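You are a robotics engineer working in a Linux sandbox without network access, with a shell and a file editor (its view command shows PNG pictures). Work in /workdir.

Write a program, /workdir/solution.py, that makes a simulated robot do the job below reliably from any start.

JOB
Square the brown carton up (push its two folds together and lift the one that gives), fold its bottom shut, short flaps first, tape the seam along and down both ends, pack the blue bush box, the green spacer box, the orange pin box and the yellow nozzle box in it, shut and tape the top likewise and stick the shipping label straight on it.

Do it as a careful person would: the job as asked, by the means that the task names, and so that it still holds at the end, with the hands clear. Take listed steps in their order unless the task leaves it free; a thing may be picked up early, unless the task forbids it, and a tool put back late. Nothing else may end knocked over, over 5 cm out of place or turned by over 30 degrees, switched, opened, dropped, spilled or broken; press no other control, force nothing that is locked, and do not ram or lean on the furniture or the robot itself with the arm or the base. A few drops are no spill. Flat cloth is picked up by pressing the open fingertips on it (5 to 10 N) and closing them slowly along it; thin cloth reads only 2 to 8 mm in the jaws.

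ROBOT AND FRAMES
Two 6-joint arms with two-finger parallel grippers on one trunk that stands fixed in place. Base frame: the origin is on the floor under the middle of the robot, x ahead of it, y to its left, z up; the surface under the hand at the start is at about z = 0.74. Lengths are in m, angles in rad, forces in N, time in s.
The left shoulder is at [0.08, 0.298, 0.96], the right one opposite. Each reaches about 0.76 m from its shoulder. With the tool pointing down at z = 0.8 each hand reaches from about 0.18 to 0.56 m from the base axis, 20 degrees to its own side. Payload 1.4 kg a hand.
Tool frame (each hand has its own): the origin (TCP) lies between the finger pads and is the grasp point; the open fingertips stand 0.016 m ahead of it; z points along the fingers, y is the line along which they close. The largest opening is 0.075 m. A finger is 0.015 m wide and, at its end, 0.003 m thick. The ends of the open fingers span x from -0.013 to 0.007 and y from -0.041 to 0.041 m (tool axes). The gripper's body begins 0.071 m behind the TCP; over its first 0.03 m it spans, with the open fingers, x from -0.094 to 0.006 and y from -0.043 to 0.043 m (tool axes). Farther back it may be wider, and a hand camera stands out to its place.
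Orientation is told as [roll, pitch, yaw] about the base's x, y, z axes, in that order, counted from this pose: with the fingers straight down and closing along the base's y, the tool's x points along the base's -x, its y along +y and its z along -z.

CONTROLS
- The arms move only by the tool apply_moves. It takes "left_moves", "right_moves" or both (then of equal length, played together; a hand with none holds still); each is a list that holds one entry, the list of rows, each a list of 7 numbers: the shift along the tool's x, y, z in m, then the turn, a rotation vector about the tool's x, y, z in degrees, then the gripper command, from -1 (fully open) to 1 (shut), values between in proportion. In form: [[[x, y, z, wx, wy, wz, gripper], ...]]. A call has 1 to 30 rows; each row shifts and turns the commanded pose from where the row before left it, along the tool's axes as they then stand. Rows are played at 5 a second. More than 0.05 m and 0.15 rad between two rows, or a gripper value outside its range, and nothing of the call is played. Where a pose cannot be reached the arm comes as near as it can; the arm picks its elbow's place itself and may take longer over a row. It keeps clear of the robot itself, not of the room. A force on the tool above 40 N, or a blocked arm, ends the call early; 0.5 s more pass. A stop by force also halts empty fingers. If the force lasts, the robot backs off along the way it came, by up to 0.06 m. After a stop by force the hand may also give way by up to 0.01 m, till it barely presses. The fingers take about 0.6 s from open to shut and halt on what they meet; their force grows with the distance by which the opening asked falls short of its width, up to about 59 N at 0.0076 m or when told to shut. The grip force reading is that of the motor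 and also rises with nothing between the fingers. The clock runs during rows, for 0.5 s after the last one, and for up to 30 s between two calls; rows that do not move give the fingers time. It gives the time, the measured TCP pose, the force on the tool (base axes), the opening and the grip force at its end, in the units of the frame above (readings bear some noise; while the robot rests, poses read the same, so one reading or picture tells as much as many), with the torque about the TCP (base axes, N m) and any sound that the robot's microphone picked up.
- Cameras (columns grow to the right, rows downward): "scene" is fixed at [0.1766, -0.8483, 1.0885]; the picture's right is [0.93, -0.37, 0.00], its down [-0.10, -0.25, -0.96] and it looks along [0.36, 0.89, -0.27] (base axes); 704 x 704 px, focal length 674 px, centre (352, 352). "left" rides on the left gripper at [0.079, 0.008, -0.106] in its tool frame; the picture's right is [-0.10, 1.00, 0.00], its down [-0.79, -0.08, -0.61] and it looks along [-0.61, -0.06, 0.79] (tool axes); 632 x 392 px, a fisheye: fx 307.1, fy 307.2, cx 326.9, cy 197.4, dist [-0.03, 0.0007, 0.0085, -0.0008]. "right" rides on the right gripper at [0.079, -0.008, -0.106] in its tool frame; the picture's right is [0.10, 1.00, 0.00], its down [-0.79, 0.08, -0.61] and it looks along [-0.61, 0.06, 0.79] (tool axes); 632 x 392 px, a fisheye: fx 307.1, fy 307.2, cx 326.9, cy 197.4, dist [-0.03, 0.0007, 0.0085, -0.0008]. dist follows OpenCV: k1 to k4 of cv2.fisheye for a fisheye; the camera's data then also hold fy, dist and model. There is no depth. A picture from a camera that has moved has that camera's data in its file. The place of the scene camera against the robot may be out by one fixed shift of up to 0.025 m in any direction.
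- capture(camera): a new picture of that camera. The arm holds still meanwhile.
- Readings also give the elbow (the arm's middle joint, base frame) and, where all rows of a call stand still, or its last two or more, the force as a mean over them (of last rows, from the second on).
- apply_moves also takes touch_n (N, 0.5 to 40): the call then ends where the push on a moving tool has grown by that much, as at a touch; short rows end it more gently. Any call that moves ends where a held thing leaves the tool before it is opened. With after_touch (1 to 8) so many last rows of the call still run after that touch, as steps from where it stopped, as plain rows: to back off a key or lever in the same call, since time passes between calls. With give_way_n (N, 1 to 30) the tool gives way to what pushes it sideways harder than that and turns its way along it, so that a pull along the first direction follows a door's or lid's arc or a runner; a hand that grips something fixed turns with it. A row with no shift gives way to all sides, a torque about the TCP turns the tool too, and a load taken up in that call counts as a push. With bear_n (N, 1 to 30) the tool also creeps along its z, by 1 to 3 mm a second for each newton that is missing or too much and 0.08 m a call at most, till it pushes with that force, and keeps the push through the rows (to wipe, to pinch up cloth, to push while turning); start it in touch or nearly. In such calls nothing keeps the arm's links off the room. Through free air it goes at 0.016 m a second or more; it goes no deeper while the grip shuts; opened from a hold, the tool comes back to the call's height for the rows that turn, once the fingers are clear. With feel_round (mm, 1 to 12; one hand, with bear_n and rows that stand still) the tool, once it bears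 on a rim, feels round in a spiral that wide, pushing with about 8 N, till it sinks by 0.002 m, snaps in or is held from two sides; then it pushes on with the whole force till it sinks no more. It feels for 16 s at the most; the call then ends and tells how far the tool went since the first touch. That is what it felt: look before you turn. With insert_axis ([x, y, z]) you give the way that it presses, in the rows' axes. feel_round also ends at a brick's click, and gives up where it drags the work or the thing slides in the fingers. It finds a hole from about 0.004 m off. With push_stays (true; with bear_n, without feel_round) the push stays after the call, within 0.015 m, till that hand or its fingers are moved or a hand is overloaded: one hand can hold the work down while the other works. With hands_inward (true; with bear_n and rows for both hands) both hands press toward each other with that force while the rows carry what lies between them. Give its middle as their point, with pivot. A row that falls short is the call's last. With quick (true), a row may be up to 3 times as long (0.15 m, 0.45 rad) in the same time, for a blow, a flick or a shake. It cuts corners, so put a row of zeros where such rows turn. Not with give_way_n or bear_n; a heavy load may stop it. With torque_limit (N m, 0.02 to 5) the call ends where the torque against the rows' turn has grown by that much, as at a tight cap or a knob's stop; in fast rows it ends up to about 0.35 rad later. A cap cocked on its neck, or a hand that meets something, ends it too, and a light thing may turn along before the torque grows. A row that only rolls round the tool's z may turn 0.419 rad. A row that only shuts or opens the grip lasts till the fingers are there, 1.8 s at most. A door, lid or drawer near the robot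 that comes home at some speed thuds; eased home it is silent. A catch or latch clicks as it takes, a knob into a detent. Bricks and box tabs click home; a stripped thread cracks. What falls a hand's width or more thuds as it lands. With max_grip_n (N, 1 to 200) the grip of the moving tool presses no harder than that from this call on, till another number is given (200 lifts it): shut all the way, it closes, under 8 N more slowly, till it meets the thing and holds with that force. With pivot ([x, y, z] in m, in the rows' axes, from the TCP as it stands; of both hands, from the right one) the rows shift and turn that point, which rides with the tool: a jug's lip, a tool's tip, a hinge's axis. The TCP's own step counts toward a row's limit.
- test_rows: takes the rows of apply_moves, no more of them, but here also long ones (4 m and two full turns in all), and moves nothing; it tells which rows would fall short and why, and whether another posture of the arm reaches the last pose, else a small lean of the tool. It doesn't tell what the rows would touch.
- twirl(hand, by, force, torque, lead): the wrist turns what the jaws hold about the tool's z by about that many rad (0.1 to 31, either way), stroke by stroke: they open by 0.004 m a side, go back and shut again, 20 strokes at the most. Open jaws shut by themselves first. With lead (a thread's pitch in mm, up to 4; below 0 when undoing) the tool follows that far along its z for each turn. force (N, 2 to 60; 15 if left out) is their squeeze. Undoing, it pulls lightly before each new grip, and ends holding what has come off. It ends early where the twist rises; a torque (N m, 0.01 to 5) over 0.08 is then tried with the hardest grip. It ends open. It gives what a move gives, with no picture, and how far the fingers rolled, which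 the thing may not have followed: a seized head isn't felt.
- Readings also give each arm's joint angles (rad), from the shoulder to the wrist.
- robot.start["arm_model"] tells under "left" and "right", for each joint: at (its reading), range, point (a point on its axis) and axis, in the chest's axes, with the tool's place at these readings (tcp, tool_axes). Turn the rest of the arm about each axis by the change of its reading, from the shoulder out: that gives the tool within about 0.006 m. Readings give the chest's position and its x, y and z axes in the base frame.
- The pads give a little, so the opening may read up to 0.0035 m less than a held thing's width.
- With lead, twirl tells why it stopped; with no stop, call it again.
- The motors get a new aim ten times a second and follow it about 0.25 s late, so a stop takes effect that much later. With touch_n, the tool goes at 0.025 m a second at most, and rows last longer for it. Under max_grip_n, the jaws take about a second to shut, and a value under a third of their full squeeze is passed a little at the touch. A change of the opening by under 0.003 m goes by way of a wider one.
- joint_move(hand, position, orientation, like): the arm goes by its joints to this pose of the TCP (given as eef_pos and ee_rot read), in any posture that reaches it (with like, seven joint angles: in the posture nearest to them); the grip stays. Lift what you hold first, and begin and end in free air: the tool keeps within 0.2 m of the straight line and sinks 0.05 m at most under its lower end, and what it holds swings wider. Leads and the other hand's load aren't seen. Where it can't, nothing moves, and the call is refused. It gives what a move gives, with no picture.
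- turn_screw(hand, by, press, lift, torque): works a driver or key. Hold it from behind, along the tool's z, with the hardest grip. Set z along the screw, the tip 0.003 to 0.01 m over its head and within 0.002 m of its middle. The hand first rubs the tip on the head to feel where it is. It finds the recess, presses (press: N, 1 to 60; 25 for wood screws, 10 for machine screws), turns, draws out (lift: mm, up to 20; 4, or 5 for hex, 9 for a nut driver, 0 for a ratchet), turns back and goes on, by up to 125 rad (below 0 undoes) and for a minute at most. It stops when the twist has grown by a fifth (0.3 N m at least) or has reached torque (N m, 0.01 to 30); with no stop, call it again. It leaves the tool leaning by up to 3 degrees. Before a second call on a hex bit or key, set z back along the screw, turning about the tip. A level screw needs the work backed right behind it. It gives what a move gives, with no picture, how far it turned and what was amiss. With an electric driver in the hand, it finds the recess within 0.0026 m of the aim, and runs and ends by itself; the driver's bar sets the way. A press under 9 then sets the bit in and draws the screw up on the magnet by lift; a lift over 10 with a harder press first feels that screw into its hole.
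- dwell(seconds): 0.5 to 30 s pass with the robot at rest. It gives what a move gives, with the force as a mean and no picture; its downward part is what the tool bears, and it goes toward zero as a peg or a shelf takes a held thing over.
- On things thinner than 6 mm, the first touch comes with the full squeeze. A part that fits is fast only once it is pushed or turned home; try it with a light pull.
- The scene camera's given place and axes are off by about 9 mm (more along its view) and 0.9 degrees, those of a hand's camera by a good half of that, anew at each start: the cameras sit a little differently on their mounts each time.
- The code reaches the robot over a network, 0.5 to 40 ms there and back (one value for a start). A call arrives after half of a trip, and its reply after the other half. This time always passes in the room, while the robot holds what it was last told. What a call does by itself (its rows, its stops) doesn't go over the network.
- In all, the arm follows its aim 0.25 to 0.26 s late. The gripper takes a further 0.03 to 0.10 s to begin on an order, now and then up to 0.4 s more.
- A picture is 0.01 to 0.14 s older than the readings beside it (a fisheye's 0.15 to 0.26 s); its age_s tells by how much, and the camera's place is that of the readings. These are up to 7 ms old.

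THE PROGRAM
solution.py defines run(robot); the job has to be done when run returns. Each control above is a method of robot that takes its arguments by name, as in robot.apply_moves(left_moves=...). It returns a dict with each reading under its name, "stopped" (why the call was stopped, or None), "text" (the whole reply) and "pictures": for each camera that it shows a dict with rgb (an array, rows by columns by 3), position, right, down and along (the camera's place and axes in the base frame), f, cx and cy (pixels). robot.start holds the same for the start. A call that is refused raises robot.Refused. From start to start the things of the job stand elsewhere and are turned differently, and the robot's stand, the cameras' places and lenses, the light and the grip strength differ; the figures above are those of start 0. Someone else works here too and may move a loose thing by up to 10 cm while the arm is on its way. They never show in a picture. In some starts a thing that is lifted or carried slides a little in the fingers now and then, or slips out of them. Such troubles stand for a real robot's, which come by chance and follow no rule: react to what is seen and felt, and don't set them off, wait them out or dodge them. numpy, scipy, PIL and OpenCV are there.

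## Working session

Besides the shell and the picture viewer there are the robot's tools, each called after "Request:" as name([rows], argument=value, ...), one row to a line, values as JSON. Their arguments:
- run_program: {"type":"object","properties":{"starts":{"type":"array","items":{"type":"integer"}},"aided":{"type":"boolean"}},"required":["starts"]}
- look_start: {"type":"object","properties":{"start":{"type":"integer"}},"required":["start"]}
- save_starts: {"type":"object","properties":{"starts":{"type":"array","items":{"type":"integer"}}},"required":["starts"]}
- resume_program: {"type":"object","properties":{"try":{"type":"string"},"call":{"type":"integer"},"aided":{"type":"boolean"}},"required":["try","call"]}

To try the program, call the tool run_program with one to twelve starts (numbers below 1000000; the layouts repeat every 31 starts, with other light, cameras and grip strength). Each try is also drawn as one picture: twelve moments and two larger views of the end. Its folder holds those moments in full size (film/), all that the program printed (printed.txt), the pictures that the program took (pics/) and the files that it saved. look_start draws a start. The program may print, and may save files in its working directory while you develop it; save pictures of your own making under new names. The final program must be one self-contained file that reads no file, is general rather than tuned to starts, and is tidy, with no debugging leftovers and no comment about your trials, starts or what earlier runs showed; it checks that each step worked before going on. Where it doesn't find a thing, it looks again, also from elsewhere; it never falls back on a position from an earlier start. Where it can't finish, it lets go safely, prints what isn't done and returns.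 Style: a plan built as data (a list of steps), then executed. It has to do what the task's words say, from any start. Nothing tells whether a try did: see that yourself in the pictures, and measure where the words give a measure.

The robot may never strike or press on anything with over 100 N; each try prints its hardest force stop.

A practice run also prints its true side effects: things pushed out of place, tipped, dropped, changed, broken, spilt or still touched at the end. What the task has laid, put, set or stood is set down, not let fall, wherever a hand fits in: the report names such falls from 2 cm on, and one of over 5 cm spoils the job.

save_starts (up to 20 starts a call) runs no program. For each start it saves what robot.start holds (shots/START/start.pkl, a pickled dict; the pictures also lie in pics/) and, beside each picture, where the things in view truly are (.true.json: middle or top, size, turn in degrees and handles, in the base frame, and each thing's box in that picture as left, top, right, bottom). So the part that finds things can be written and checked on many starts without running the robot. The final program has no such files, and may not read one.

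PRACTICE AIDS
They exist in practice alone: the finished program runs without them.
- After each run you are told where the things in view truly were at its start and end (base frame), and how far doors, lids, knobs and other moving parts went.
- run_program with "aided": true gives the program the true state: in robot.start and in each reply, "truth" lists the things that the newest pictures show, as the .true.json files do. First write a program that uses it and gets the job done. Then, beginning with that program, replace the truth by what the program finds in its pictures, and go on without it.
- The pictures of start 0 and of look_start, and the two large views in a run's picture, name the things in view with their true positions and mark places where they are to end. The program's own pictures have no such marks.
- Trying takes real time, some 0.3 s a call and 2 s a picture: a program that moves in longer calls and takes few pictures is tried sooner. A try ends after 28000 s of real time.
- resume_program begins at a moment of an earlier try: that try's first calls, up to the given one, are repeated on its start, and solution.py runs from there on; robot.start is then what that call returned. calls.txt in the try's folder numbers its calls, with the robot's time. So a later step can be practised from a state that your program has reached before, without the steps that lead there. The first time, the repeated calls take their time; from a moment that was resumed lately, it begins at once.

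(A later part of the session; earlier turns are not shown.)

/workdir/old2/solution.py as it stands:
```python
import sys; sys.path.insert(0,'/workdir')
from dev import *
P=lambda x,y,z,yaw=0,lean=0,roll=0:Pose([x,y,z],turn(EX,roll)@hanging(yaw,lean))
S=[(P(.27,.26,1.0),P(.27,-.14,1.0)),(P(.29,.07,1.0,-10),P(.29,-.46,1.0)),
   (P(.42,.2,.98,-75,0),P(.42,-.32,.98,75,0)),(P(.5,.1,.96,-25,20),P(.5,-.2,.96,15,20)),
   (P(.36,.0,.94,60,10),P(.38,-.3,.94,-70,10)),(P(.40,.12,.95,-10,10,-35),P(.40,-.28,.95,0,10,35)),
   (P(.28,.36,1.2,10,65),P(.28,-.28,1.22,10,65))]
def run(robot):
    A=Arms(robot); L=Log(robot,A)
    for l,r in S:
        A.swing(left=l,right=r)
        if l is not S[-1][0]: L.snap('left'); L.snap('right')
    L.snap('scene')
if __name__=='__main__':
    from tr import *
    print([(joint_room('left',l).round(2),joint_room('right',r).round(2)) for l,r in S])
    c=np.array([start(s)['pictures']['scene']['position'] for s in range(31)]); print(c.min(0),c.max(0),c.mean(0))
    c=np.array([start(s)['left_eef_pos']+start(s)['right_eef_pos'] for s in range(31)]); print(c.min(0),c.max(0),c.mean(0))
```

Request:
run_program(starts=[1000,1001,1002,1003,1004,1005,1006,1007,1008,1009,1010,1011])

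```text
start 1000: the program ran to its end; ended at 903 s after 581 calls; force stops 0; side effects: none; picture: runs/107_start1000/film.png
truly, at the start (base frame, m): brown carton middle [0.429, -0.156, 0.742], turned -88.0 degrees; blue bush box middle [0.325, 0.036, 0.759], turned 89.0 degrees; brown carton inside top [0.385, -0.158, 0.828], turned -88.0 degrees; green spacer box middle [0.316, 0.168, 0.757], turned -171.0 degrees; orange pin box middle [0.476, 0.079, 0.755], turned 73.0 degrees; yellow nozzle box middle [0.469, 0.175, 0.758], turned 50.0 degrees; shipping label middle [0.618, 0.064, 0.815], turned -71.0 degrees; brown carton front bottom flap middle [0.336, -0.16, 0.742], turned to 0.0 degrees (shut 90.0, open 0.0); brown carton left bottom flap middle [0.338, -0.125, 0.749], turned to 0.0 degrees (shut 90.0, open 0.0); brown carton back bottom flap middle [0.342, -0.33, 0.752], turned to 0.0 degrees (shut 90.0, open 0.0); brown carton left wall middle [0.428, -0.121, 0.749], turned to 2.0 degrees (shut 90.0, open 0.0); brown carton back wall middle [0.436, -0.326, 0.752], turned to 178.0 degrees (shut 90.0, open 0.0); brown carton right bottom flap middle [0.347, -0.365, 0.745], turned to -0.0 degrees (shut 90.0, open 0.0); brown carton right wall middle [0.437, -0.361, 0.745], turned to 2.0 degrees (shut 90.0, open 0.0); brown carton left top flap middle [0.518, -0.118, 0.749], turned to 0.0 degrees (shut 90.0, open 0.0); brown carton front top flap middle [0.523, -0.152, 0.742], turned to 0.0 degrees (shut 90.0, open 0.0)
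truly, at the end (base frame, m): brown carton middle [0.384, -0.19, 0.792], turned 154.0 degrees; shipping label middle [0.408, -0.144, 0.845], turned -115.0 degrees; brown carton front top flap middle [0.402, -0.151, 0.843], turned to 90.1 degrees (shut 90.0, open 0.0); brown carton right top flap middle [0.348, -0.076, 0.835], turned to 95.9 degrees (shut 90.0, open 0.0); brown carton left top flap middle [0.49, -0.145, 0.839], turned to 89.9 degrees (shut 90.0, open 0.0); notes bin middle [0.52, 0.315, 0.802], turned -90.0 degrees; brown carton back top flap middle [0.436, -0.07, 0.843], turned to 90.1 degrees (shut 90.0, open 0.0); brown carton right wall middle [0.309, -0.058, 0.792], turned to 88.5 degrees (shut 90.0, open 0.0); brown carton front bottom flap middle [0.402, -0.151, 0.742], turned to 90.0 degrees (shut 90.0, open 0.0); brown carton left wall middle [0.529, -0.163, 0.792], turned to 88.5 degrees (shut 90.0, open 0.0); red tape gun middle [0.468, -0.536, 0.769], turned 31.0 degrees; brown carton back wall middle [0.455, -0.031, 0.792], turned to 91.5 degrees (shut 90.0, open 0.0)
truly, parts that move: brown carton front bottom flap turns from 90 (shut) to 0 (open) degrees: 0 at the start, -2.2 to 90.3 on the way, 90 at the end; brown carton left bottom flap turns from 90 (shut) to 0 (open) degrees: 0 at the start, 0 to 161.9 on the way, 89.7 at the end; brown carton back bottom flap turns from 90 (shut) to 0 (open) degrees: 0 at the start, -0.1 to 90.3 on the way, 90 at the end; brown carton left wall turns from 90 (shut) to 0 (open) degrees: 2 at the start, 2 to 135 on the way, 88.5 at the end; brown carton back wall turns from 90 (shut) to 0 (open) degrees: 178 at the start, 45 to 178 on the way, 91.5 at the end; brown carton right bottom flap turns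 from 90 (shut) to 0 (open) degrees: -0 at the start, -0 to 103.1 on the way, 89.7 at the end; brown carton right wall turns from 90 (shut) to 0 (open) degrees: 2 at the start, 2 to 135 on the way, 88.5 at the end; brown carton left top flap turns from 90 (shut) to 0 (open) degrees: 0 at the start, 0 to 99.7 on the way, 89.9 at the end
Done.

start 1001: the program ran to its end; ended at 978 s after 621 calls; force stops 0; side effects: none; picture: runs/107_start1001/film.png
truly, at the start (base frame, m): brown carton middle [0.451, -0.119, 0.742], turned -81.0 degrees; blue bush box middle [0.311, 0.112, 0.759], turned -116.0 degrees; brown carton inside top [0.406, -0.126, 0.828], turned -81.0 degrees; green spacer box middle [0.394, 0.206, 0.757], turned -64.0 degrees; orange pin box middle [0.43, 0.096, 0.755], turned 122.0 degrees; yellow nozzle box middle [0.319, 0.304, 0.758], turned 18.0 degrees; shipping label middle [0.656, 0.079, 0.815], turned -89.0 degrees; brown carton left bottom flap middle [0.356, -0.099, 0.749], turned to 0.0 degrees (shut 90.0, open 0.0); brown carton front bottom flap middle [0.358, -0.134, 0.742], turned to 0.0 degrees (shut 90.0, open 0.0); brown carton left wall middle [0.445, -0.085, 0.749], turned to 2.0 degrees (shut 90.0, open 0.0); brown carton back bottom flap middle [0.384, -0.302, 0.752], turned to 0.0 degrees (shut 90.0, open 0.0); notes bin middle [0.52, 0.365, 0.802], turned -90.0 degrees; brown carton left top flap middle [0.534, -0.071, 0.749], turned to 0.0 degrees (shut 90.0, open 0.0); brown carton right bottom flap middle [0.393, -0.336, 0.745], turned to -0.0 degrees (shut 90.0, open 0.0); brown carton back wall middle [0.477, -0.287, 0.752], turned to 178.0 degrees (shut 90.0, open 0.0); brown carton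 front top flap middle [0.543, -0.105, 0.742], turned to 0.0 degrees (shut 90.0, open 0.0)
truly, at the end (base frame, m): brown carton middle [0.373, -0.208, 0.792], turned 153.0 degrees; shipping label middle [0.395, -0.173, 0.845], turned -117.0 degrees; brown carton front top flap middle [0.392, -0.169, 0.843], turned to 90.2 degrees (shut 90.0, open 0.0); brown carton right top flap middle [0.343, -0.097, 0.833], turned to 98.8 degrees (shut 90.0, open 0.0); brown carton left top flap middle [0.485, -0.166, 0.839], turned to 89.9 degrees (shut 90.0, open 0.0); brown carton back top flap middle [0.437, -0.094, 0.843], turned to 90.1 degrees (shut 90.0, open 0.0); brown carton right wall middle [0.306, -0.076, 0.792], turned to 91.8 degrees (shut 90.0, open 0.0); notes bin middle [0.52, 0.365, 0.802], turned -90.0 degrees; brown carton left wall middle [0.523, -0.187, 0.792], turned to 91.8 degrees (shut 90.0, open 0.0); red tape gun middle [0.48, -0.492, 0.769], turned 2.0 degrees; brown carton back bottom flap middle [0.437, -0.094, 0.742], turned to 90.0 degrees (shut 90.0, open 0.0); brown carton back wall middle [0.456, -0.056, 0.792], turned to 88.2 degrees (shut 90.0, open 0.0)
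truly, parts that move: brown carton left bottom flap turns from 90 (shut) to 0 (open) degrees: 0 at the start, 0 to 162.3 on the way, 89.7 at the end; brown carton front bottom flap turns from 90 (shut) to 0 (open) degrees: 0 at the start, -1.5 to 90.3 on the way, 90 at the end; brown carton left wall turns from 90 (shut) to 0 (open) degrees: 2 at the start, 2 to 135 on the way, 91.8 at the end; brown carton back bottom flap turns from 90 (shut) to 0 (open) degrees: 0 at the start, -0.1 to 90.3 on the way, 90 at the end; brown carton left top flap turns from 90 (shut) to 0 (open) degrees: 0 at the start, 0 to 97.8 on the way, 89.9 at the end; brown carton right bottom flap turns from 90 (shut) to 0 (open) degrees: -0 at the start, -0 to 99.9 on the way, 89.7 at the end; brown carton back wall turns from 90 (shut) to 0 (open) degrees: 178 at the start, 45 to 178 on the way, 88.2 at the end; brown carton front top flap turns from 90 (shut) to 0 (open) degrees: 0 at the start, -1.8 to 90.3 on the way, 90.2 at the end
Done.

start 1002: the program ran to its end; ended at 1018 s after 643 calls; force stops 1, the hardest at 40 N; side effects: none; picture: runs/107_start1002/film.png
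truly, at the start (base frame, m): blue bush box middle [0.363, -0.038, 0.759], turned 90.0 degrees; brown carton inside top [0.355, -0.195, 0.828], turned -90.0 degrees; green spacer box middle [0.291, 0.179, 0.757], turned 19.0 degrees; orange pin box middle [0.564, -0.088, 0.755], turned -2.0 degrees; yellow nozzle box middle [0.474, 0.124, 0.758], turned -47.0 degrees; shipping label middle [0.57, 0.055, 0.815], turned -90.0 degrees; brown carton left bottom flap middle [0.31, -0.16, 0.749], turned to 0.0 degrees (shut 90.0, open 0.0); brown carton front bottom flap middle [0.306, -0.195, 0.742], turned to 0.0 degrees (shut 90.0, open 0.0); brown carton left wall middle [0.4, -0.16, 0.749], turned to 2.0 degrees (shut 90.0, open 0.0); notes bin middle [0.47, 0.265, 0.802], turned -90.0 degrees; brown carton back bottom flap middle [0.306, -0.365, 0.752], turned to 0.0 degrees (shut 90.0, open 0.0); brown carton left top flap middle [0.49, -0.16, 0.749], turned to 0.0 degrees (shut 90.0, open 0.0); brown carton back wall middle [0.4, -0.365, 0.752], turned to 178.0 degrees (shut 90.0, open 0.0); brown carton front top flap middle [0.494, -0.195, 0.742], turned to 0.0 degrees (shut 90.0, open 0.0); brown carton right bottom flap middle [0.31, -0.4, 0.745], turned to -0.0 degrees (shut 90.0, open 0.0); brown carton right wall middle [0.4, -0.4, 0.745], turned to 2.0 degrees (shut 90.0, open 0.0)
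truly, at the end (base frame, m): brown carton middle [0.369, -0.213, 0.792], turned 154.0 degrees; shipping label middle [0.388, -0.172, 0.845], turned -117.0 degrees; brown carton front top flap middle [0.388, -0.175, 0.843], turned to 90.2 degrees (shut 90.0, open 0.0); brown carton right top flap middle [0.335, -0.099, 0.834], turned to 97.1 degrees (shut 90.0, open 0.0); brown carton left top flap middle [0.476, -0.17, 0.839], turned to 89.9 degrees (shut 90.0, open 0.0); notes bin middle [0.47, 0.265, 0.802], turned -90.0 degrees; brown carton back top flap middle [0.424, -0.095, 0.843], turned to 90.1 degrees (shut 90.0, open 0.0); brown carton right wall middle [0.296, -0.081, 0.792], turned to 89.0 degrees (shut 90.0, open 0.0); brown carton front bottom flap middle [0.388, -0.175, 0.742], turned to 90.0 degrees (shut 90.0, open 0.0); brown carton left wall middle [0.515, -0.189, 0.792], turned to 89.0 degrees (shut 90.0, open 0.0); brown carton back wall middle [0.443, -0.056, 0.792], turned to 91.0 degrees (shut 90.0, open 0.0); red tape gun middle [0.42, -0.604, 0.769], turned 9.0 degrees
truly, parts that move: brown carton left bottom flap turns from 90 (shut) to 0 (open) degrees: 0 at the start, 0 to 163.2 on the way, 89.7 at the end; brown carton front bottom flap turns from 90 (shut) to 0 (open) degrees: 0 at the start, -3 to 90.3 on the way, 90 at the end; brown carton left wall turns from 90 (shut) to 0 (open) degrees: 2 at the start, 2 to 135 on the way, 89 at the end; brown carton back bottom flap turns from 90 (shut) to 0 (open) degrees: 0 at the start, -2.3 to 90.3 on the way, 90 at the end; brown carton left top flap turns from 90 (shut) to 0 (open) degrees: 0 at the start, 0 to 100.2 on the way, 89.9 at the end; brown carton back wall turns from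 90 (shut) to 0 (open) degrees: 178 at the start, 45 to 178 on the way, 91 at the end; brown carton front top flap turns from 90 (shut) to 0 (open) degrees: 0 at the start, -0.7 to 90.3 on the way, 90.2 at the end; brown carton right bottom flap turns from 90 (shut) to 0 (open) degrees: -0 at the start, -0 to 102.3 on the way, 89.7 at the end
Done.

start 1003: the program ran to its end; ended at 913 s after 598 calls; force stops 0; side effects: none; picture: runs/107_start1003/film.png
truly, at the start (base frame, m): blue bush box middle [0.406, 0.167, 0.759], turned 127.0 degrees; brown carton inside top [0.451, -0.026, 0.828], turned -100.0 degrees; green spacer box middle [0.306, 0.165, 0.757], turned -178.0 degrees; orange pin box middle [0.338, 0.334, 0.755], turned -15.0 degrees; yellow nozzle box middle [0.496, 0.272, 0.758], turned 167.0 degrees; shipping label middle [0.611, 0.216, 0.815], turned -95.0 degrees; brown carton back bottom flap middle [0.374, -0.185, 0.752], turned to 0.0 degrees (shut 90.0, open 0.0); brown carton front bottom flap middle [0.403, -0.017, 0.742], turned to 0.0 degrees (shut 90.0, open 0.0); brown carton left bottom flap middle [0.412, 0.017, 0.749], turned to 0.0 degrees (shut 90.0, open 0.0); brown carton right bottom flap middle [0.372, -0.22, 0.745], turned to -0.0 degrees (shut 90.0, open 0.0); brown carton back wall middle [0.467, -0.201, 0.752], turned to 178.0 degrees (shut 90.0, open 0.0); brown carton left wall middle [0.501, 0.002, 0.749], turned to 2.0 degrees (shut 90.0, open 0.0); brown carton right wall middle [0.461, -0.235, 0.745], turned to 2.0 degrees (shut 90.0, open 0.0); brown carton back top flap middle [0.559, -0.216, 0.752], turned to 0.0 degrees (shut 90.0, open 0.0); brown carton front top flap middle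 [0.588, -0.049, 0.742], turned to 0.0 degrees (shut 90.0, open 0.0); brown carton left top flap middle [0.59, -0.013, 0.749], turned to 0.0 degrees (shut 90.0, open 0.0)
truly, at the end (base frame, m): brown carton middle [0.375, -0.211, 0.792], turned 153.0 degrees; shipping label middle [0.394, -0.172, 0.845], turned -117.0 degrees; brown carton front top flap middle [0.394, -0.173, 0.843], turned to 90.2 degrees (shut 90.0, open 0.0); brown carton right top flap middle [0.342, -0.097, 0.834], turned to 96.4 degrees (shut 90.0, open 0.0); brown carton left top flap middle [0.482, -0.169, 0.839], turned to 89.9 degrees (shut 90.0, open 0.0); brown carton back top flap middle [0.43, -0.093, 0.843], turned to 90.1 degrees (shut 90.0, open 0.0); brown carton right wall middle [0.303, -0.078, 0.792], turned to 88.8 degrees (shut 90.0, open 0.0); brown carton front bottom flap middle [0.394, -0.173, 0.742], turned to 90.0 degrees (shut 90.0, open 0.0); notes bin middle [0.52, 0.415, 0.802], turned -90.0 degrees; brown carton left wall middle [0.521, -0.188, 0.792], turned to 88.8 degrees (shut 90.0, open 0.0); red tape gun middle [0.477, -0.5, 0.769], turned 4.0 degrees; brown carton back wall middle [0.45, -0.055, 0.792], turned to 91.2 degrees (shut 90.0, open 0.0); small parcel tape roll middle [0.4, -0.66, 0.764], turned -90.0 degrees
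truly, parts that move: brown carton back bottom flap turns from 90 (shut) to 0 (open) degrees: 0 at the start, 0 to 90.3 on the way, 90 at the end; brown carton front bottom flap turns from 90 (shut) to 0 (open) degrees: 0 at the start, -1.1 to 90.3 on the way, 90 at the end; brown carton left bottom flap turns from 90 (shut) to 0 (open) degrees: 0 at the start, 0 to 159.9 on the way, 89.7 at the end; brown carton right bottom flap turns from 90 (shut) to 0 (open) degrees: -0 at the start, -0 to 102 on the way, 89.7 at the end; brown carton back wall turns from 90 (shut) to 0 (open) degrees: 178 at the start, 45 to 178 on the way, 91.2 at the end; brown carton left wall turns from 90 (shut) to 0 (open) degrees: 2 at the start, 2 to 135 on the way, 88.8 at the end; brown carton right wall turns from 90 (shut) to 0 (open) degrees: 2 at the start, 2 to 135 on the way, 88.8 at the end; brown carton back top flap turns from 90 (shut) to 0 (open) degrees: 0 at the start, -1.1 to 90.3 on the way, 90.1 at the end
Done.

start 1004: the program ran to its end; ended at 954 s after 608 calls; force stops 0; side effects: none; picture: runs/107_start1004/film.png
truly, at the start (base frame, m): brown carton middle [0.45, -0.145, 0.742], turned -90.0 degrees; blue bush box middle [0.344, 0.029, 0.759], turned -22.0 degrees; brown carton inside top [0.405, -0.145, 0.828], turned -90.0 degrees; green spacer box middle [0.315, 0.199, 0.757], turned 44.0 degrees; orange pin box middle [0.526, 0.034, 0.755], turned -170.0 degrees; yellow nozzle box middle [0.462, 0.121, 0.758], turned -87.0 degrees; shipping label middle [0.62, 0.105, 0.815], turned -90.0 degrees; brown carton left bottom flap middle [0.36, -0.11, 0.749], turned to 0.0 degrees (shut 90.0, open 0.0); brown carton front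 bottom flap middle [0.356, -0.145, 0.742], turned to 0.0 degrees (shut 90.0, open 0.0); brown carton left wall middle [0.45, -0.11, 0.749], turned to 2.0 degrees (shut 90.0, open 0.0); notes bin middle [0.52, 0.315, 0.802], turned -90.0 degrees; brown carton back bottom flap middle [0.356, -0.315, 0.752], turned to 0.0 degrees (shut 90.0, open 0.0); brown carton right bottom flap middle [0.36, -0.35, 0.745], turned to -0.0 degrees (shut 90.0, open 0.0); brown carton left top flap middle [0.54, -0.11, 0.749], turned to 0.0 degrees (shut 90.0, open 0.0); label feeder middle [0.646, 0.105, 0.777], turned -90.0 degrees; brown carton back wall middle [0.45, -0.315, 0.752], turned to 178.0 degrees (shut 90.0, open 0.0)
truly, at the end (base frame, m): brown carton middle [0.386, -0.194, 0.792], turned 158.0 degrees; shipping label middle [0.397, -0.159, 0.845], turned -113.0 degrees; brown carton front top flap middle [0.402, -0.154, 0.843], turned to 90.2 degrees (shut 90.0, open 0.0); brown carton right top flap middle [0.345, -0.083, 0.832], turned to 99.5 degrees (shut 90.0, open 0.0); brown carton left top flap middle [0.492, -0.143, 0.839], turned to 89.9 degrees (shut 90.0, open 0.0); brown carton right wall middle [0.306, -0.067, 0.792], turned to 90.0 degrees (shut 90.0, open 0.0); brown carton back top flap middle [0.435, -0.073, 0.843], turned to 90.1 degrees (shut 90.0, open 0.0); brown carton front bottom flap middle [0.402, -0.154, 0.742], turned to 90.0 degrees (shut 90.0, open 0.0); notes bin middle [0.52, 0.316, 0.802], turned -90.0 degrees; brown carton left wall middle [0.532, -0.159, 0.792], turned to 90.0 degrees (shut 90.0, open 0.0); red tape gun middle [0.475, -0.56, 0.769], turned 10.0 degrees; brown carton back wall middle [0.452, -0.033, 0.792], turned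 to 90.0 degrees (shut 90.0, open 0.0)
truly, parts that move: brown carton left bottom flap turns from 90 (shut) to 0 (open) degrees: 0 at the start, 0 to 165.4 on the way, 89.7 at the end; brown carton front bottom flap turns from 90 (shut) to 0 (open) degrees: 0 at the start, -2.7 to 90.3 on the way, 90 at the end; brown carton left wall turns from 90 (shut) to 0 (open) degrees: 2 at the start, 2 to 135 on the way, 90 at the end; brown carton back bottom flap turns from 90 (shut) to 0 (open) degrees: 0 at the start, -3 to 90.3 on the way, 90 at the end; brown carton right bottom flap turns from 90 (shut) to 0 (open) degrees: -0 at the start, -0 to 99.8 on the way, 89.7 at the end; brown carton left top flap turns from 90 (shut) to 0 (open) degrees: 0 at the start, 0 to 98.6 on the way, 89.9 at the end; brown carton back wall turns from 90 (shut) to 0 (open) degrees: 178 at the start, 45 to 178 on the way, 90 at the end; brown carton right wall turns from 90 (shut) to 0 (open) degrees: 2 at the start, 2 to 135 on the way, 90 at the end
Done.

start 1005: the program ran to its end; ended at 999 s after 635 calls; force stops 0; side effects: none; picture: runs/107_start1005/film.png
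truly, at the start (base frame, m): brown carton middle [0.36, -0.191, 0.742], turned -68.0 degrees; blue bush box middle [0.354, 0.023, 0.759], turned 170.0 degrees; brown carton inside top [0.319, -0.208, 0.828], turned -68.0 degrees; green spacer box middle [0.275, 0.168, 0.757], turned -145.0 degrees; orange pin box middle [0.631, -0.095, 0.755], turned 76.0 degrees; yellow nozzle box middle [0.376, 0.14, 0.758], turned 77.0 degrees; shipping label middle [0.504, 0.081, 0.815], turned -73.0 degrees; brown carton left wall middle [0.347, -0.159, 0.749], turned to 2.0 degrees (shut 90.0, open 0.0); brown carton left bottom flap middle [0.264, -0.193, 0.749], turned to 0.0 degrees (shut 90.0, open 0.0); brown carton front bottom flap middle [0.273, -0.227, 0.742], turned to 0.0 degrees (shut 90.0, open 0.0); brown carton left top flap middle [0.43, -0.125, 0.749], turned to 0.0 degrees (shut 90.0, open 0.0); brown carton front top flap middle [0.447, -0.156, 0.742], turned to 0.0 degrees (shut 90.0, open 0.0); brown carton back wall middle [0.425, -0.348, 0.752], turned to 178.0 degrees (shut 90.0, open 0.0); brown carton back bottom flap middle [0.338, -0.384, 0.752], turned to 0.0 degrees (shut 90.0, open 0.0); brown carton back top flap middle [0.511, -0.313, 0.752], turned to 0.0 degrees (shut 90.0, open 0.0); brown carton right wall middle [0.438, -0.381, 0.745], turned to 2.0 degrees (shut 90.0, open 0.0)
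truly, at the end (base frame, m): brown carton middle [0.362, -0.212, 0.792], turned 151.0 degrees; brown carton inside top [0.403, -0.136, 0.748], turned 151.0 degrees; shipping label middle [0.391, -0.174, 0.845], turned -119.0 degrees; brown carton front top flap middle [0.382, -0.175, 0.843], turned to 90.2 degrees (shut 90.0, open 0.0); brown carton right top flap middle [0.335, -0.1, 0.835], turned to 95.1 degrees (shut 90.0, open 0.0); brown carton left top flap middle [0.474, -0.174, 0.839], turned to 89.9 degrees (shut 90.0, open 0.0); notes bin middle [0.47, 0.265, 0.802], turned -90.0 degrees; brown carton back top flap middle [0.427, -0.1, 0.843], turned to 90.1 degrees (shut 90.0, open 0.0); brown carton front bottom flap middle [0.382, -0.175, 0.742], turned to 90.0 degrees (shut 90.0, open 0.0); brown carton right wall middle [0.298, -0.078, 0.792], turned to 91.1 degrees (shut 90.0, open 0.0); brown carton left wall middle [0.512, -0.196, 0.792], turned to 91.1 degrees (shut 90.0, open 0.0); brown carton back bottom flap middle [0.427, -0.1, 0.742], turned to 90.0 degrees (shut 90.0, open 0.0); brown carton back wall middle [0.448, -0.062, 0.792], turned to 88.9 degrees (shut 90.0, open 0.0); label feeder middle [0.529, 0.089, 0.777], turned -73.0 degrees
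truly, parts that move: brown carton left wall turns from 90 (shut) to 0 (open) degrees: 2 at the start, 2 to 135 on the way, 91.1 at the end; brown carton left bottom flap turns from 90 (shut) to 0 (open) degrees: 0 at the start, 0 to 159.2 on the way, 89.7 at the end; brown carton front bottom flap turns from 90 (shut) to 0 (open) degrees: 0 at the start, -1.5 to 90.3 on the way, 90 at the end; brown carton left top flap turns from 90 (shut) to 0 (open) degrees: 0 at the start, 0 to 100.7 on the way, 89.9 at the end; brown carton front top flap turns from 90 (shut) to 0 (open) degrees: 0 at the start, -0.6 to 90.3 on the way, 90.2 at the end; brown carton back wall turns from 90 (shut) to 0 (open) degrees: 178 at the start, 45 to 178 on the way, 88.9 at the end; brown carton back bottom flap turns from 90 (shut) to 0 (open) degrees: 0 at the start, -0.1 to 90.3 on the way, 90 at the end; brown carton back top flap turns from 90 (shut) to 0 (open) degrees: 0 at the start, -0.4 to 90.3 on the way, 90.1 at the end
Done.

start 1006: the program ran to its end; ended at 966 s after 622 calls; force stops 1, the hardest at 40 N; side effects: orange pin box was let fall 3 cm into its place; picture: runs/107_start1006/film.png
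truly, at the start (base frame, m): brown carton middle [0.426, -0.139, 0.742], turned -89.0 degrees; blue bush box middle [0.473, 0.153, 0.759], turned -14.0 degrees; brown carton inside top [0.382, -0.14, 0.828], turned -89.0 degrees; green spacer box middle [0.35, 0.15, 0.757], turned -68.0 degrees; orange pin box middle [0.386, 0.06, 0.755], turned 106.0 degrees; yellow nozzle box middle [0.675, -0.017, 0.758], turned -102.0 degrees; shipping label middle [0.635, 0.121, 0.815], turned -62.0 degrees; brown carton left bottom flap middle [0.336, -0.105, 0.749], turned to 0.0 degrees (shut 90.0, open 0.0); brown carton front bottom flap middle [0.333, -0.14, 0.742], turned to 0.0 degrees (shut 90.0, open 0.0); brown carton left wall middle [0.426, -0.104, 0.749], turned to 2.0 degrees (shut 90.0, open 0.0); brown carton back bottom flap middle [0.335, -0.31, 0.752], turned to 0.0 degrees (shut 90.0, open 0.0); brown carton left top flap middle [0.516, -0.102, 0.749], turned to 0.0 degrees (shut 90.0, open 0.0); brown carton back wall middle [0.429, -0.309, 0.752], turned to 178.0 degrees (shut 90.0, open 0.0); brown carton front top flap middle [0.52, -0.137, 0.742], turned to 0.0 degrees (shut 90.0, open 0.0); brown carton right bottom flap middle [0.34, -0.345, 0.745], turned to -0.0 degrees (shut 90.0, open 0.0); brown carton right wall middle [0.429, -0.344, 0.745], turned to 2.0 degrees (shut 90.0, open 0.0)
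truly, at the end (base frame, m): brown carton middle [0.395, -0.204, 0.792], turned 157.0 degrees; orange pin box middle [0.313, 0.362, 0.755], turned 32.0 degrees; shipping label middle [0.41, -0.164, 0.845], turned -114.0 degrees; brown carton front top flap middle [0.412, -0.164, 0.843], turned to 90.2 degrees (shut 90.0, open 0.0); brown carton right top flap middle [0.356, -0.092, 0.835], turned to 94.8 degrees (shut 90.0, open 0.0); brown carton left top flap middle [0.5, -0.155, 0.839], turned to 89.9 degrees (shut 90.0, open 0.0); brown carton right wall middle [0.316, -0.075, 0.792], turned to 89.0 degrees (shut 90.0, open 0.0); brown carton back top flap middle [0.444, -0.083, 0.843], turned to 90.1 degrees (shut 90.0, open 0.0); brown carton front bottom flap middle [0.412, -0.164, 0.742], turned to 90.0 degrees (shut 90.0, open 0.0); notes bin middle [0.52, 0.315, 0.802], turned -90.0 degrees; brown carton left wall middle [0.54, -0.172, 0.792], turned to 89.0 degrees (shut 90.0, open 0.0); red tape gun middle [0.473, -0.559, 0.769], turned 3.0 degrees; brown carton back wall middle [0.461, -0.043, 0.792], turned to 91.0 degrees (shut 90.0, open 0.0)
truly, parts that move: brown carton left bottom flap turns from 90 (shut) to 0 (open) degrees: 0 at the start, 0 to 160.3 on the way, 89.7 at the end; brown carton front bottom flap turns from 90 (shut) to 0 (open) degrees: 0 at the start, -1.7 to 90.3 on the way, 90 at the end; brown carton left wall turns from 90 (shut) to 0 (open) degrees: 2 at the start, 2 to 135 on the way, 89 at the end; brown carton back bottom flap turns from 90 (shut) to 0 (open) degrees: 0 at the start, -0.1 to 90.3 on the way, 90 at the end; brown carton left top flap turns from 90 (shut) to 0 (open) degrees: 0 at the start, -0.3 to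 96.8 on the way, 89.9 at the end; brown carton back wall turns from 90 (shut) to 0 (open) degrees: 178 at the start, 45 to 178 on the way, 91 at the end; brown carton front top flap turns from 90 (shut) to 0 (open) degrees: 0 at the start, -1.5 to 90.3 on the way, 90.2 at the end; brown carton right bottom flap turns from 90 (shut) to 0 (open) degrees: -0 at the start, -0 to 100.4 on the way, 89.7 at the end
Done.

start 1007: the program ran to its end; ended at 947 s after 602 calls; force stops 0; side effects: none; picture: runs/107_start1007/film.png
truly, at the start (base frame, m): blue bush box middle [0.354, -0.008, 0.759], turned -120.0 degrees; brown carton inside top [0.388, -0.197, 0.828], turned -103.0 degrees; green spacer box middle [0.332, 0.185, 0.757], turned 149.0 degrees; orange pin box middle [0.475, -0.022, 0.755], turned -163.0 degrees; yellow nozzle box middle [0.459, 0.117, 0.758], turned -89.0 degrees; shipping label middle [0.633, 0.049, 0.815], turned -123.0 degrees; brown carton left bottom flap middle [0.351, -0.153, 0.749], turned to 0.0 degrees (shut 90.0, open 0.0); brown carton front bottom flap middle [0.34, -0.186, 0.742], turned to 0.0 degrees (shut 90.0, open 0.0); brown carton left wall middle [0.439, -0.173, 0.749], turned to 2.0 degrees (shut 90.0, open 0.0); brown carton back bottom flap middle [0.302, -0.352, 0.752], turned to 0.0 degrees (shut 90.0, open 0.0); brown carton right bottom flap middle [0.298, -0.387, 0.745], turned to -0.0 degrees (shut 90.0, open 0.0); brown carton back wall middle [0.393, -0.373, 0.752], turned to 178.0 degrees (shut 90.0, open 0.0); brown carton left top flap middle [0.527, -0.193, 0.749], turned to 0.0 degrees (shut 90.0, open 0.0); brown carton front top flap middle [0.523, -0.228, 0.742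], turned to 0.0 degrees (shut 90.0, open 0.0); brown carton right wall middle [0.385, -0.407, 0.745], turned to 2.0 degrees (shut 90.0, open 0.0); brown carton back top flap middle [0.485, -0.394, 0.752], turned to 0.0 degrees (shut 90.0, open 0.0)
truly, at the end (base frame, m): brown carton middle [0.364, -0.203, 0.792], turned 149.0 degrees; shipping label middle [0.387, -0.163, 0.845], turned -123.0 degrees; brown carton front top flap middle [0.387, -0.166, 0.843], turned to 90.2 degrees (shut 90.0, open 0.0); brown carton right top flap middle [0.342, -0.088, 0.834], turned to 97.4 degrees (shut 90.0, open 0.0); brown carton left top flap middle [0.477, -0.169, 0.839], turned to 89.9 degrees (shut 90.0, open 0.0); brown carton back top flap middle [0.432, -0.091, 0.843], turned to 90.1 degrees (shut 90.0, open 0.0); notes bin middle [0.52, 0.265, 0.802], turned -90.0 degrees; brown carton front bottom flap middle [0.387, -0.166, 0.742], turned to 90.0 degrees (shut 90.0, open 0.0); brown carton right wall middle [0.305, -0.065, 0.792], turned to 90.1 degrees (shut 90.0, open 0.0); brown carton left wall middle [0.514, -0.191, 0.792], turned to 90.1 degrees (shut 90.0, open 0.0); brown carton back wall middle [0.454, -0.054, 0.792], turned to 89.9 degrees (shut 90.0, open 0.0); red tape gun middle [0.458, -0.598, 0.769], turned 19.0 degrees
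truly, parts that move: brown carton left bottom flap turns from 90 (shut) to 0 (open) degrees: 0 at the start, 0 to 162.5 on the way, 89.7 at the end; brown carton front bottom flap turns from 90 (shut) to 0 (open) degrees: 0 at the start, -3 to 90.3 on the way, 90 at the end; brown carton left wall turns from 90 (shut) to 0 (open) degrees: 2 at the start, 2 to 135 on the way, 90.1 at the end; brown carton back bottom flap turns from 90 (shut) to 0 (open) degrees: 0 at the start, -10.8 to 90.3 on the way, 90 at the end; brown carton right bottom flap turns from 90 (shut) to 0 (open) degrees: -0 at the start, -0 to 107.6 on the way, 89.7 at the end; brown carton back wall turns from 90 (shut) to 0 (open) degrees: 178 at the start, 45 to 178 on the way, 89.9 at the end; brown carton left top flap turns from 90 (shut) to 0 (open) degrees: 0 at the start, 0 to 103.6 on the way, 89.9 at the end; brown carton front top flap turns from 90 (shut) to 0 (open) degrees: 0 at the start, -0.6 to 90.3 on the way, 90.2 at the end
Done.

start 1008: the program ran to its end; ended at 952 s after 613 calls; force stops 0; side effects: none; picture: runs/107_start1008/film.png
truly, at the start (base frame, m): blue bush box middle [0.381, 0.021, 0.759], turned 163.0 degrees; brown carton inside top [0.461, -0.172, 0.828], turned -118.0 degrees; green spacer box middle [0.343, 0.125, 0.757], turned -125.0 degrees; orange pin box middle [0.478, 0.011, 0.755], turned 15.0 degrees; yellow nozzle box middle [0.545, 0.111, 0.758], turned -72.0 degrees; shipping label middle [0.648, 0.082, 0.815], turned -80.0 degrees; brown carton back bottom flap middle [0.338, -0.299, 0.752], turned to 0.0 degrees (shut 90.0, open 0.0); brown carton right bottom flap middle [0.325, -0.332, 0.745], turned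 to -0.0 degrees (shut 90.0, open 0.0); brown carton front bottom flap middle [0.417, -0.149, 0.742], turned to 0.0 degrees (shut 90.0, open 0.0); brown carton left bottom flap middle [0.437, -0.12, 0.749], turned to 0.0 degrees (shut 90.0, open 0.0); brown carton back wall middle [0.421, -0.343, 0.752], turned to 178.0 degrees (shut 90.0, open 0.0); brown carton right wall middle [0.405, -0.374, 0.745], turned to 2.0 degrees (shut 90.0, open 0.0); brown carton left wall middle [0.517, -0.162, 0.749], turned to 2.0 degrees (shut 90.0, open 0.0); notes bin middle [0.52, 0.265, 0.802], turned -90.0 degrees; brown carton back top flap middle [0.504, -0.387, 0.752], turned to 0.0 degrees (shut 90.0, open 0.0); brown carton right top flap middle [0.485, -0.416, 0.745], turned to -0.0 degrees (shut 90.0, open 0.0)
truly, at the end (base frame, m): brown carton middle [0.383, -0.214, 0.792], turned 153.0 degrees; shipping label middle [0.407, -0.167, 0.845], turned -118.0 degrees; brown carton front top flap middle [0.402, -0.175, 0.843], turned to 90.2 degrees (shut 90.0, open 0.0); brown carton right top flap middle [0.351, -0.098, 0.836], turned to 94.8 degrees (shut 90.0, open 0.0); brown carton left top flap middle [0.49, -0.172, 0.839], turned to 89.9 degrees (shut 90.0, open 0.0); brown carton back top flap middle [0.438, -0.095, 0.843], turned to 90.1 degrees (shut 90.0, open 0.0); brown carton right wall middle [0.312, -0.08, 0.792], turned to 88.4 degrees (shut 90.0, open 0.0); notes bin middle [0.52, 0.265, 0.802], turned -90.0 degrees; brown carton front bottom flap middle [0.402, -0.175, 0.742], turned to 90.0 degrees (shut 90.0, open 0.0); brown carton left wall middle [0.529, -0.191, 0.792], turned to 88.4 degrees (shut 90.0, open 0.0); brown carton back bottom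 flap middle [0.438, -0.095, 0.742], turned to 90.0 degrees (shut 90.0, open 0.0); brown carton back wall middle [0.458, -0.057, 0.792], turned to 91.6 degrees (shut 90.0, open 0.0); red tape gun middle [0.506, -0.577, 0.769], turned 16.0 degrees
truly, parts that move: brown carton back bottom flap turns from 90 (shut) to 0 (open) degrees: 0 at the start, -0.2 to 90.3 on the way, 90 at the end; brown carton right bottom flap turns from 90 (shut) to 0 (open) degrees: -0 at the start, -0 to 102.2 on the way, 89.7 at the end; brown carton front bottom flap turns from 90 (shut) to 0 (open) degrees: 0 at the start, -1.5 to 90.3 on the way, 90 at the end; brown carton left bottom flap turns from 90 (shut) to 0 (open) degrees: 0 at the start, 0 to 160.8 on the way, 89.7 at the end; brown carton back wall turns from 90 (shut) to 0 (open) degrees: 178 at the start, 45 to 178 on the way, 91.6 at the end; brown carton right wall turns from 90 (shut) to 0 (open) degrees: 2 at the start, 2 to 135 on the way, 88.4 at the end; brown carton left wall turns from 90 (shut) to 0 (open) degrees: 2 at the start, 2 to 135 on the way, 88.4 at the end; brown carton back top flap turns from 90 (shut) to 0 (open) degrees: 0 at the start, -1.4 to 90.2 on the way, 90.1 at the end
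Done.

start 1009: the program ran to its end; ended at 995 s after 625 calls; force stops 0; side effects: none; picture: runs/107_start1009/film.png
truly, at the start (base frame, m): brown carton middle [0.448, -0.19, 0.742], turned -62.0 degrees; blue bush box middle [0.32, 0.007, 0.759], turned -47.0 degrees; brown carton inside top [0.409, -0.211, 0.828], turned -62.0 degrees; green spacer box middle [0.341, 0.112, 0.757], turned -100.0 degrees; orange pin box middle [0.432, 0.05, 0.755], turned -172.0 degrees; yellow nozzle box middle [0.633, -0.106, 0.758], turned 93.0 degrees; shipping label middle [0.55, 0.047, 0.815], turned -77.0 degrees; brown carton left bottom flap middle [0.352, -0.202, 0.749], turned to 0.0 degrees (shut 90.0, open 0.0); brown carton front bottom flap middle [0.365, -0.235, 0.742], turned to 0.0 degrees (shut 90.0, open 0.0); brown carton left wall middle [0.431, -0.159, 0.749], turned to 2.0 degrees (shut 90.0, open 0.0); brown carton back bottom flap middle [0.446, -0.384, 0.752], turned to 0.0 degrees (shut 90.0, open 0.0); notes bin middle [0.47, 0.265, 0.802], turned -90.0 degrees; brown carton left top flap middle [0.511, -0.117, 0.749], turned to 0.0 degrees (shut 90.0, open 0.0); brown carton front top flap middle [0.531, -0.146, 0.742], turned to 0.0 degrees (shut 90.0, open 0.0); brown carton back wall middle [0.528, -0.34, 0.752], turned to 178.0 degrees (shut 90.0, open 0.0); brown carton right bottom flap middle [0.466, -0.414, 0.745], turned to -0.0 degrees (shut 90.0, open 0.0)
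truly, at the end (base frame, m): brown carton middle [0.378, -0.21, 0.792], turned 155.0 degrees; brown carton inside top [0.415, -0.132, 0.748], turned 155.0 degrees; shipping label middle [0.394, -0.16, 0.845], turned -124.0 degrees; brown carton front top flap middle [0.397, -0.171, 0.843], turned to 90.2 degrees (shut 90.0, open 0.0); brown carton right top flap middle [0.342, -0.096, 0.835], turned to 95.6 degrees (shut 90.0, open 0.0); notes bin middle [0.47, 0.265, 0.802], turned -90.0 degrees; brown carton left top flap middle [0.484, -0.165, 0.839], turned to 89.9 degrees (shut 90.0, open 0.0); brown carton back top flap middle [0.43, -0.091, 0.843], turned to 90.1 degrees (shut 90.0, open 0.0); brown carton right wall middle [0.303, -0.079, 0.792], turned to 88.4 degrees (shut 90.0, open 0.0); brown carton front bottom flap middle [0.397, -0.171, 0.742], turned to 90.0 degrees (shut 90.0, open 0.0); brown carton left wall middle [0.524, -0.183, 0.792], turned to 88.4 degrees (shut 90.0, open 0.0); brown carton back wall middle [0.448, -0.051, 0.792], turned to 91.6 degrees (shut 90.0, open 0.0); red tape gun middle [0.431, -0.653, 0.769], turned 4.0 degrees
truly, parts that move: brown carton left bottom flap turns from 90 (shut) to 0 (open) degrees: 0 at the start, 0 to 161.8 on the way, 89.7 at the end; brown carton front bottom flap turns from 90 (shut) to 0 (open) degrees: 0 at the start, -1.8 to 90.3 on the way, 90 at the end; brown carton left wall turns from 90 (shut) to 0 (open) degrees: 2 at the start, 2 to 135 on the way, 88.4 at the end; brown carton back bottom flap turns from 90 (shut) to 0 (open) degrees: 0 at the start, -0.1 to 90.3 on the way, 90 at the end; brown carton left top flap turns from 90 (shut) to 0 (open) degrees: 0 at the start,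 -0.2 to 99.2 on the way, 89.9 at the end; brown carton front top flap turns from 90 (shut) to 0 (open) degrees: 0 at the start, -1.5 to 90.3 on the way, 90.2 at the end; brown carton back wall turns from 90 (shut) to 0 (open) degrees: 178 at the start, 45 to 178 on the way, 91.6 at the end; brown carton right bottom flap turns from 90 (shut) to 0 (open) degrees: -0 at the start, -0 to 100.5 on the way, 89.7 at the end
Stopped: the label does not lie straight on the carton.
Not done: stick the label on; take the hands clear.

start 1010: the program ran to its end; ended at 999 s after 641 calls; force stops 0; side effects: none; picture: runs/107_start1010/film.png
truly, at the start (base frame, m): blue bush box middle [0.386, -0.048, 0.759], turned 119.0 degrees; brown carton inside top [0.535, -0.179, 0.828], turned -121.0 degrees; green spacer box middle [0.385, 0.119, 0.757], turned 171.0 degrees; orange pin box middle [0.482, 0.009, 0.755], turned -160.0 degrees; yellow nozzle box middle [0.582, 0.023, 0.758], turned 91.0 degrees; shipping label middle [0.682, 0.108, 0.815], turned -94.0 degrees; brown carton back bottom flap middle [0.406, -0.3, 0.752], turned to 0.0 degrees (shut 90.0, open 0.0); brown carton front bottom flap middle [0.493, -0.154, 0.742], turned to 0.0 degrees (shut 90.0, open 0.0); brown carton right bottom flap middle [0.391, -0.332, 0.745], turned to -0.0 degrees (shut 90.0, open 0.0); brown carton left bottom flap middle [0.514, -0.126, 0.749], turned to 0.0 degrees (shut 90.0, open 0.0); brown carton back wall middle [0.486, -0.348, 0.752], turned to 178.0 degrees (shut 90.0, open 0.0); brown carton right wall middle [0.468, -0.378, 0.745], turned to 2.0 degrees (shut 90.0, open 0.0); brown carton left wall middle [0.591, -0.172, 0.749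], turned to 2.0 degrees (shut 90.0, open 0.0); notes bin middle [0.57, 0.265, 0.802], turned -90.0 degrees; brown carton back top flap middle [0.567, -0.396, 0.752], turned to 0.0 degrees (shut 90.0, open 0.0); brown carton right top flap middle [0.546, -0.424, 0.745], turned to -0.0 degrees (shut 90.0, open 0.0)
truly, at the end (base frame, m): brown carton middle [0.386, -0.205, 0.792], turned 153.0 degrees; shipping label middle [0.406, -0.164, 0.845], turned -118.0 degrees; brown carton front top flap middle [0.405, -0.166, 0.843], turned to 90.2 degrees (shut 90.0, open 0.0); brown carton right top flap middle [0.353, -0.09, 0.835], turned to 95.7 degrees (shut 90.0, open 0.0); brown carton left top flap middle [0.493, -0.162, 0.839], turned to 89.9 degrees (shut 90.0, open 0.0); brown carton back top flap middle [0.441, -0.086, 0.843], turned to 90.0 degrees (shut 90.0, open 0.0); brown carton right wall middle [0.314, -0.071, 0.792], turned to 88.5 degrees (shut 90.0, open 0.0); brown carton front bottom flap middle [0.405, -0.166, 0.742], turned to 90.0 degrees (shut 90.0, open 0.0); brown carton left wall middle [0.532, -0.18, 0.792], turned to 88.5 degrees (shut 90.0, open 0.0); notes bin middle [0.57, 0.266, 0.802], turned -90.0 degrees; brown carton back bottom flap middle [0.441, -0.086, 0.742], turned to 90.0 degrees (shut 90.0, open 0.0); brown carton back wall middle [0.46, -0.047, 0.792], turned to 91.5 degrees (shut 90.0, open 0.0)
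truly, parts that move: brown carton back bottom flap turns from 90 (shut) to 0 (open) degrees: 0 at the start, -2.7 to 90.3 on the way, 90 at the end; brown carton front bottom flap turns from 90 (shut) to 0 (open) degrees: 0 at the start, -2.3 to 90.3 on the way, 90 at the end; brown carton right bottom flap turns from 90 (shut) to 0 (open) degrees: -0 at the start, -0 to 101.4 on the way, 89.7 at the end; brown carton left bottom flap turns from 90 (shut) to 0 (open) degrees: 0 at the start, 0 to 161.8 on the way, 89.7 at the end; brown carton back wall turns from 90 (shut) to 0 (open) degrees: 178 at the start, 45 to 178 on the way, 91.5 at the end; brown carton right wall turns from 90 (shut) to 0 (open) degrees: 2 at the start, 2 to 135 on the way, 88.5 at the end; brown carton left wall turns from 90 (shut) to 0 (open) degrees: 2 at the start, 2 to 135 on the way, 88.5 at the end; brown carton back top flap turns from 90 (shut) to 0 (open) degrees: 0 at the start, -1.5 to 90.2 on the way, 90 at the end
Done.

start 1011: the program ran to its end; ended at 937 s after 608 calls; force stops 0; side effects: none; picture: runs/107_start1011/film.png
truly, at the start (base frame, m): brown carton middle [0.495, -0.23, 0.742], turned -94.0 degrees; blue bush box middle [0.328, -0.015, 0.759], turned -53.0 degrees; brown carton inside top [0.451, -0.226, 0.828], turned -94.0 degrees; green spacer box middle [0.382, 0.097, 0.757], turned -25.0 degrees; orange pin box middle [0.449, -0.015, 0.755], turned 79.0 degrees; yellow nozzle box middle [0.517, 0.093, 0.758], turned 22.0 degrees; shipping label middle [0.606, 0.015, 0.815], turned -97.0 degrees; brown carton front bottom flap middle [0.402, -0.223, 0.742], turned to 0.0 degrees (shut 90.0, open 0.0); brown carton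 left bottom flap middle [0.408, -0.188, 0.749], turned to 0.0 degrees (shut 90.0, open 0.0); brown carton back bottom flap middle [0.389, -0.392, 0.752], turned to 0.0 degrees (shut 90.0, open 0.0); brown carton left wall middle [0.498, -0.195, 0.749], turned to 2.0 degrees (shut 90.0, open 0.0); brown carton right bottom flap middle [0.39, -0.428, 0.745], turned to -0.0 degrees (shut 90.0, open 0.0); notes bin middle [0.52, 0.265, 0.802], turned -90.0 degrees; brown carton back wall middle [0.483, -0.399, 0.752], turned to 178.0 degrees (shut 90.0, open 0.0); brown carton right wall middle [0.48, -0.434, 0.745], turned to 2.0 degrees (shut 90.0, open 0.0); label feeder middle [0.632, 0.012, 0.777], turned -97.0 degrees
truly, at the end (base frame, m): brown carton middle [0.386, -0.204, 0.792], turned 158.0 degrees; shipping label middle [0.401, -0.162, 0.845], turned -112.0 degrees; brown carton front top flap middle [0.402, -0.164, 0.843], turned to 90.1 degrees (shut 90.0, open 0.0); brown carton right top flap middle [0.343, -0.092, 0.833], turned to 98.4 degrees (shut 90.0, open 0.0); brown carton left top flap middle [0.489, -0.153, 0.839], turned to 89.9 degrees (shut 90.0, open 0.0); brown carton right wall middle [0.303, -0.077, 0.792], turned to 88.4 degrees (shut 90.0, open 0.0); brown carton back top flap middle [0.43, -0.081, 0.843], turned to 90.1 degrees (shut 90.0, open 0.0); brown carton front bottom flap middle [0.402, -0.164, 0.742], turned to 90.0 degrees (shut 90.0, open 0.0); notes bin middle [0.52, 0.267, 0.802], turned -91.0 degrees; brown carton left wall middle [0.529, -0.168, 0.792], turned to 88.4 degrees (shut 90.0, open 0.0); brown carton back wall middle [0.446, -0.041, 0.792], turned to 91.6 degrees (shut 90.0, open 0.0)
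truly, parts that move: brown carton front bottom flap turns from 90 (shut) to 0 (open) degrees: 0 at the start, -1.8 to 90.3 on the way, 90 at the end; brown carton left bottom flap turns from 90 (shut) to 0 (open) degrees: 0 at the start, 0 to 162.7 on the way, 89.7 at the end; brown carton back bottom flap turns from 90 (shut) to 0 (open) degrees: 0 at the start, -1.6 to 90.3 on the way, 90 at the end; brown carton left wall turns from 90 (shut) to 0 (open) degrees: 2 at the start, 2 to 135 on the way, 88.4 at the end; brown carton right bottom flap turns from 90 (shut) to 0 (open) degrees: -0 at the start, -0 to 103 on the way, 89.7 at the end; brown carton back wall turns from 90 (shut) to 0 (open) degrees: 178 at the start, 45 to 178 on the way, 91.6 at the end; brown carton right wall turns from 90 (shut) to 0 (open) degrees: 2 at the start, 2 to 135 on the way, 88.4 at the end; brown carton left top flap turns from 90 (shut) to 0 (open) degrees: 0 at the start, 0 to 101.1 on the way, 89.9 at the end
Done.
```

```bash
cd /workdir && cp solution.py good_107.py; D=runs/107_start1006; ls $D; grep -n -i -E "stop|thud|left the" $D/calls.txt | cut -c1-220 | head; sed -n 372,376p $D/calls.txt | cut -c1-200; ls $D/pics | grep png | wc -l; ls $D/pics | sed -n 1,6p;  grep -n -i -E "stop|thud|left the" runs/107_start1002/calls.txt | cut -c1-220 | head -5
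```

```text
calls.txt
film
film.png
pics
printed.txt
solution.py
372 614.4 s apply_moves
373 614.4 s capture
374 614.4 s capture
375 614.5 s capture
376 615.6 s apply_moves
153
000_left.json
000_left.png
000_right.json
000_right.png
000_scene.json
000_scene.png
```

```bash
cd /workdir && D=runs/107_start1006; ls $D/pics | grep png | sed 's/.png//' | tr '\n' ' ' | cut -c1-2000; echo; grep capture $D/calls.txt | awk '{printf "%d:%s ", NR, $1}'
```

```text
000_left 000_right 000_scene 002_left 003_right 006_left 007_right 009_left 010_right 013_left 014_right 016_left 017_right 020_left 021_right 023_scene 027_left 044_left 060_left 061_right 062_scene 064_left 065_right 066_scene 069_left 070_right 071_scene 076_left 077_right 078_scene 081_left 082_right 083_scene 099_left 100_right 101_scene 102_left 103_right 104_scene 110_left 111_right 112_scene 121_left 122_right 123_scene 126_left 127_right 128_scene 131_left 132_right 133_scene 136_left 137_right 138_scene 155_left 156_right 157_scene 180_left 181_right 182_scene 191_left 192_right 193_scene 214_left 215_right 216_scene 230_left 231_right 232_scene 234_right 245_right 246_scene 247_right 249_right 257_right 261_right 268_left 269_scene 282_left 283_scene 336_left 337_right 338_scene 339_left 340_right 341_scene 346_left 347_right 348_scene 355_left 356_right 357_scene 358_left 359_right 360_scene 365_left 366_right 367_scene 376_left 377_right 378_scene 382_left 388_left 389_right 390_scene 396_left 399_left 405_left 406_right 407_scene 413_left 416_left 424_left 428_left 434_left 435_right 436_scene 443_left 446_left 447_right 448_scene 464_left 465_right 466_scene 488_left 489_right 490_scene 498_left 499_right 500_scene 520_left 521_right 522_scene 536_left 537_right 538_scene 540_right 547_left 548_scene 561_left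 562_scene 613_left 614_right 615_scene 617_right 625_right 627_left 630_left 634_left 637_right 638_scene 651_right 652_scene 

1:2 2:3 3:5 4:6 5:8 6:9 7:11 8:12 9:14 10:15 11:17 12:18 13:20 14:23 15:36 16:48 17:49 18:50 19:52 20:53 21:54 22:57 23:58 24:59 25:63 26:64 27:65 28:68 29:69 30:70 31:82 32:83 33:84 34:85 35:86 36:87 37:91 38:92 39:93 40:100 41:101 42:102 43:105 44:106 45:107 46:110 47:111 48:112 49:115 50:116 51:117 52:133 53:134 54:135 55:157 56:158 57:159 58:167 59:168 60:169 61:189 62:190 63:191 64:205 65:206 66:207 67:209 68:219 69:220 70:221 71:223 72:231 73:234 74:241 75:242 76:255 77:256 78:306 79:307 80:308 81:309 82:310 83:311 84:316 85:317 86:318 87:324 88:325 89:326 90:327 91:328 92:329 93:334 94:335 95:336 96:344 97:345 98:346 99:350 100:356 101:357 102:358 103:364 104:367 105:373 106:374 107:375 108:381 109:384 110:392 111:395 112:401 113:402 114:403 115:410 116:413 117:414 118:415 119:431 120:432 121:433 122:455 123:456 124:457 125:465 126:466 127:467 128:487 129:488 130:489 131:503 132:504 133:505 134:507 135:514 136:515 137:528 138:529 139:579 140:580 141:581 142:583 143:591 144:593 145:596 146:600 147:603 148:604 149:617 150:618 
```

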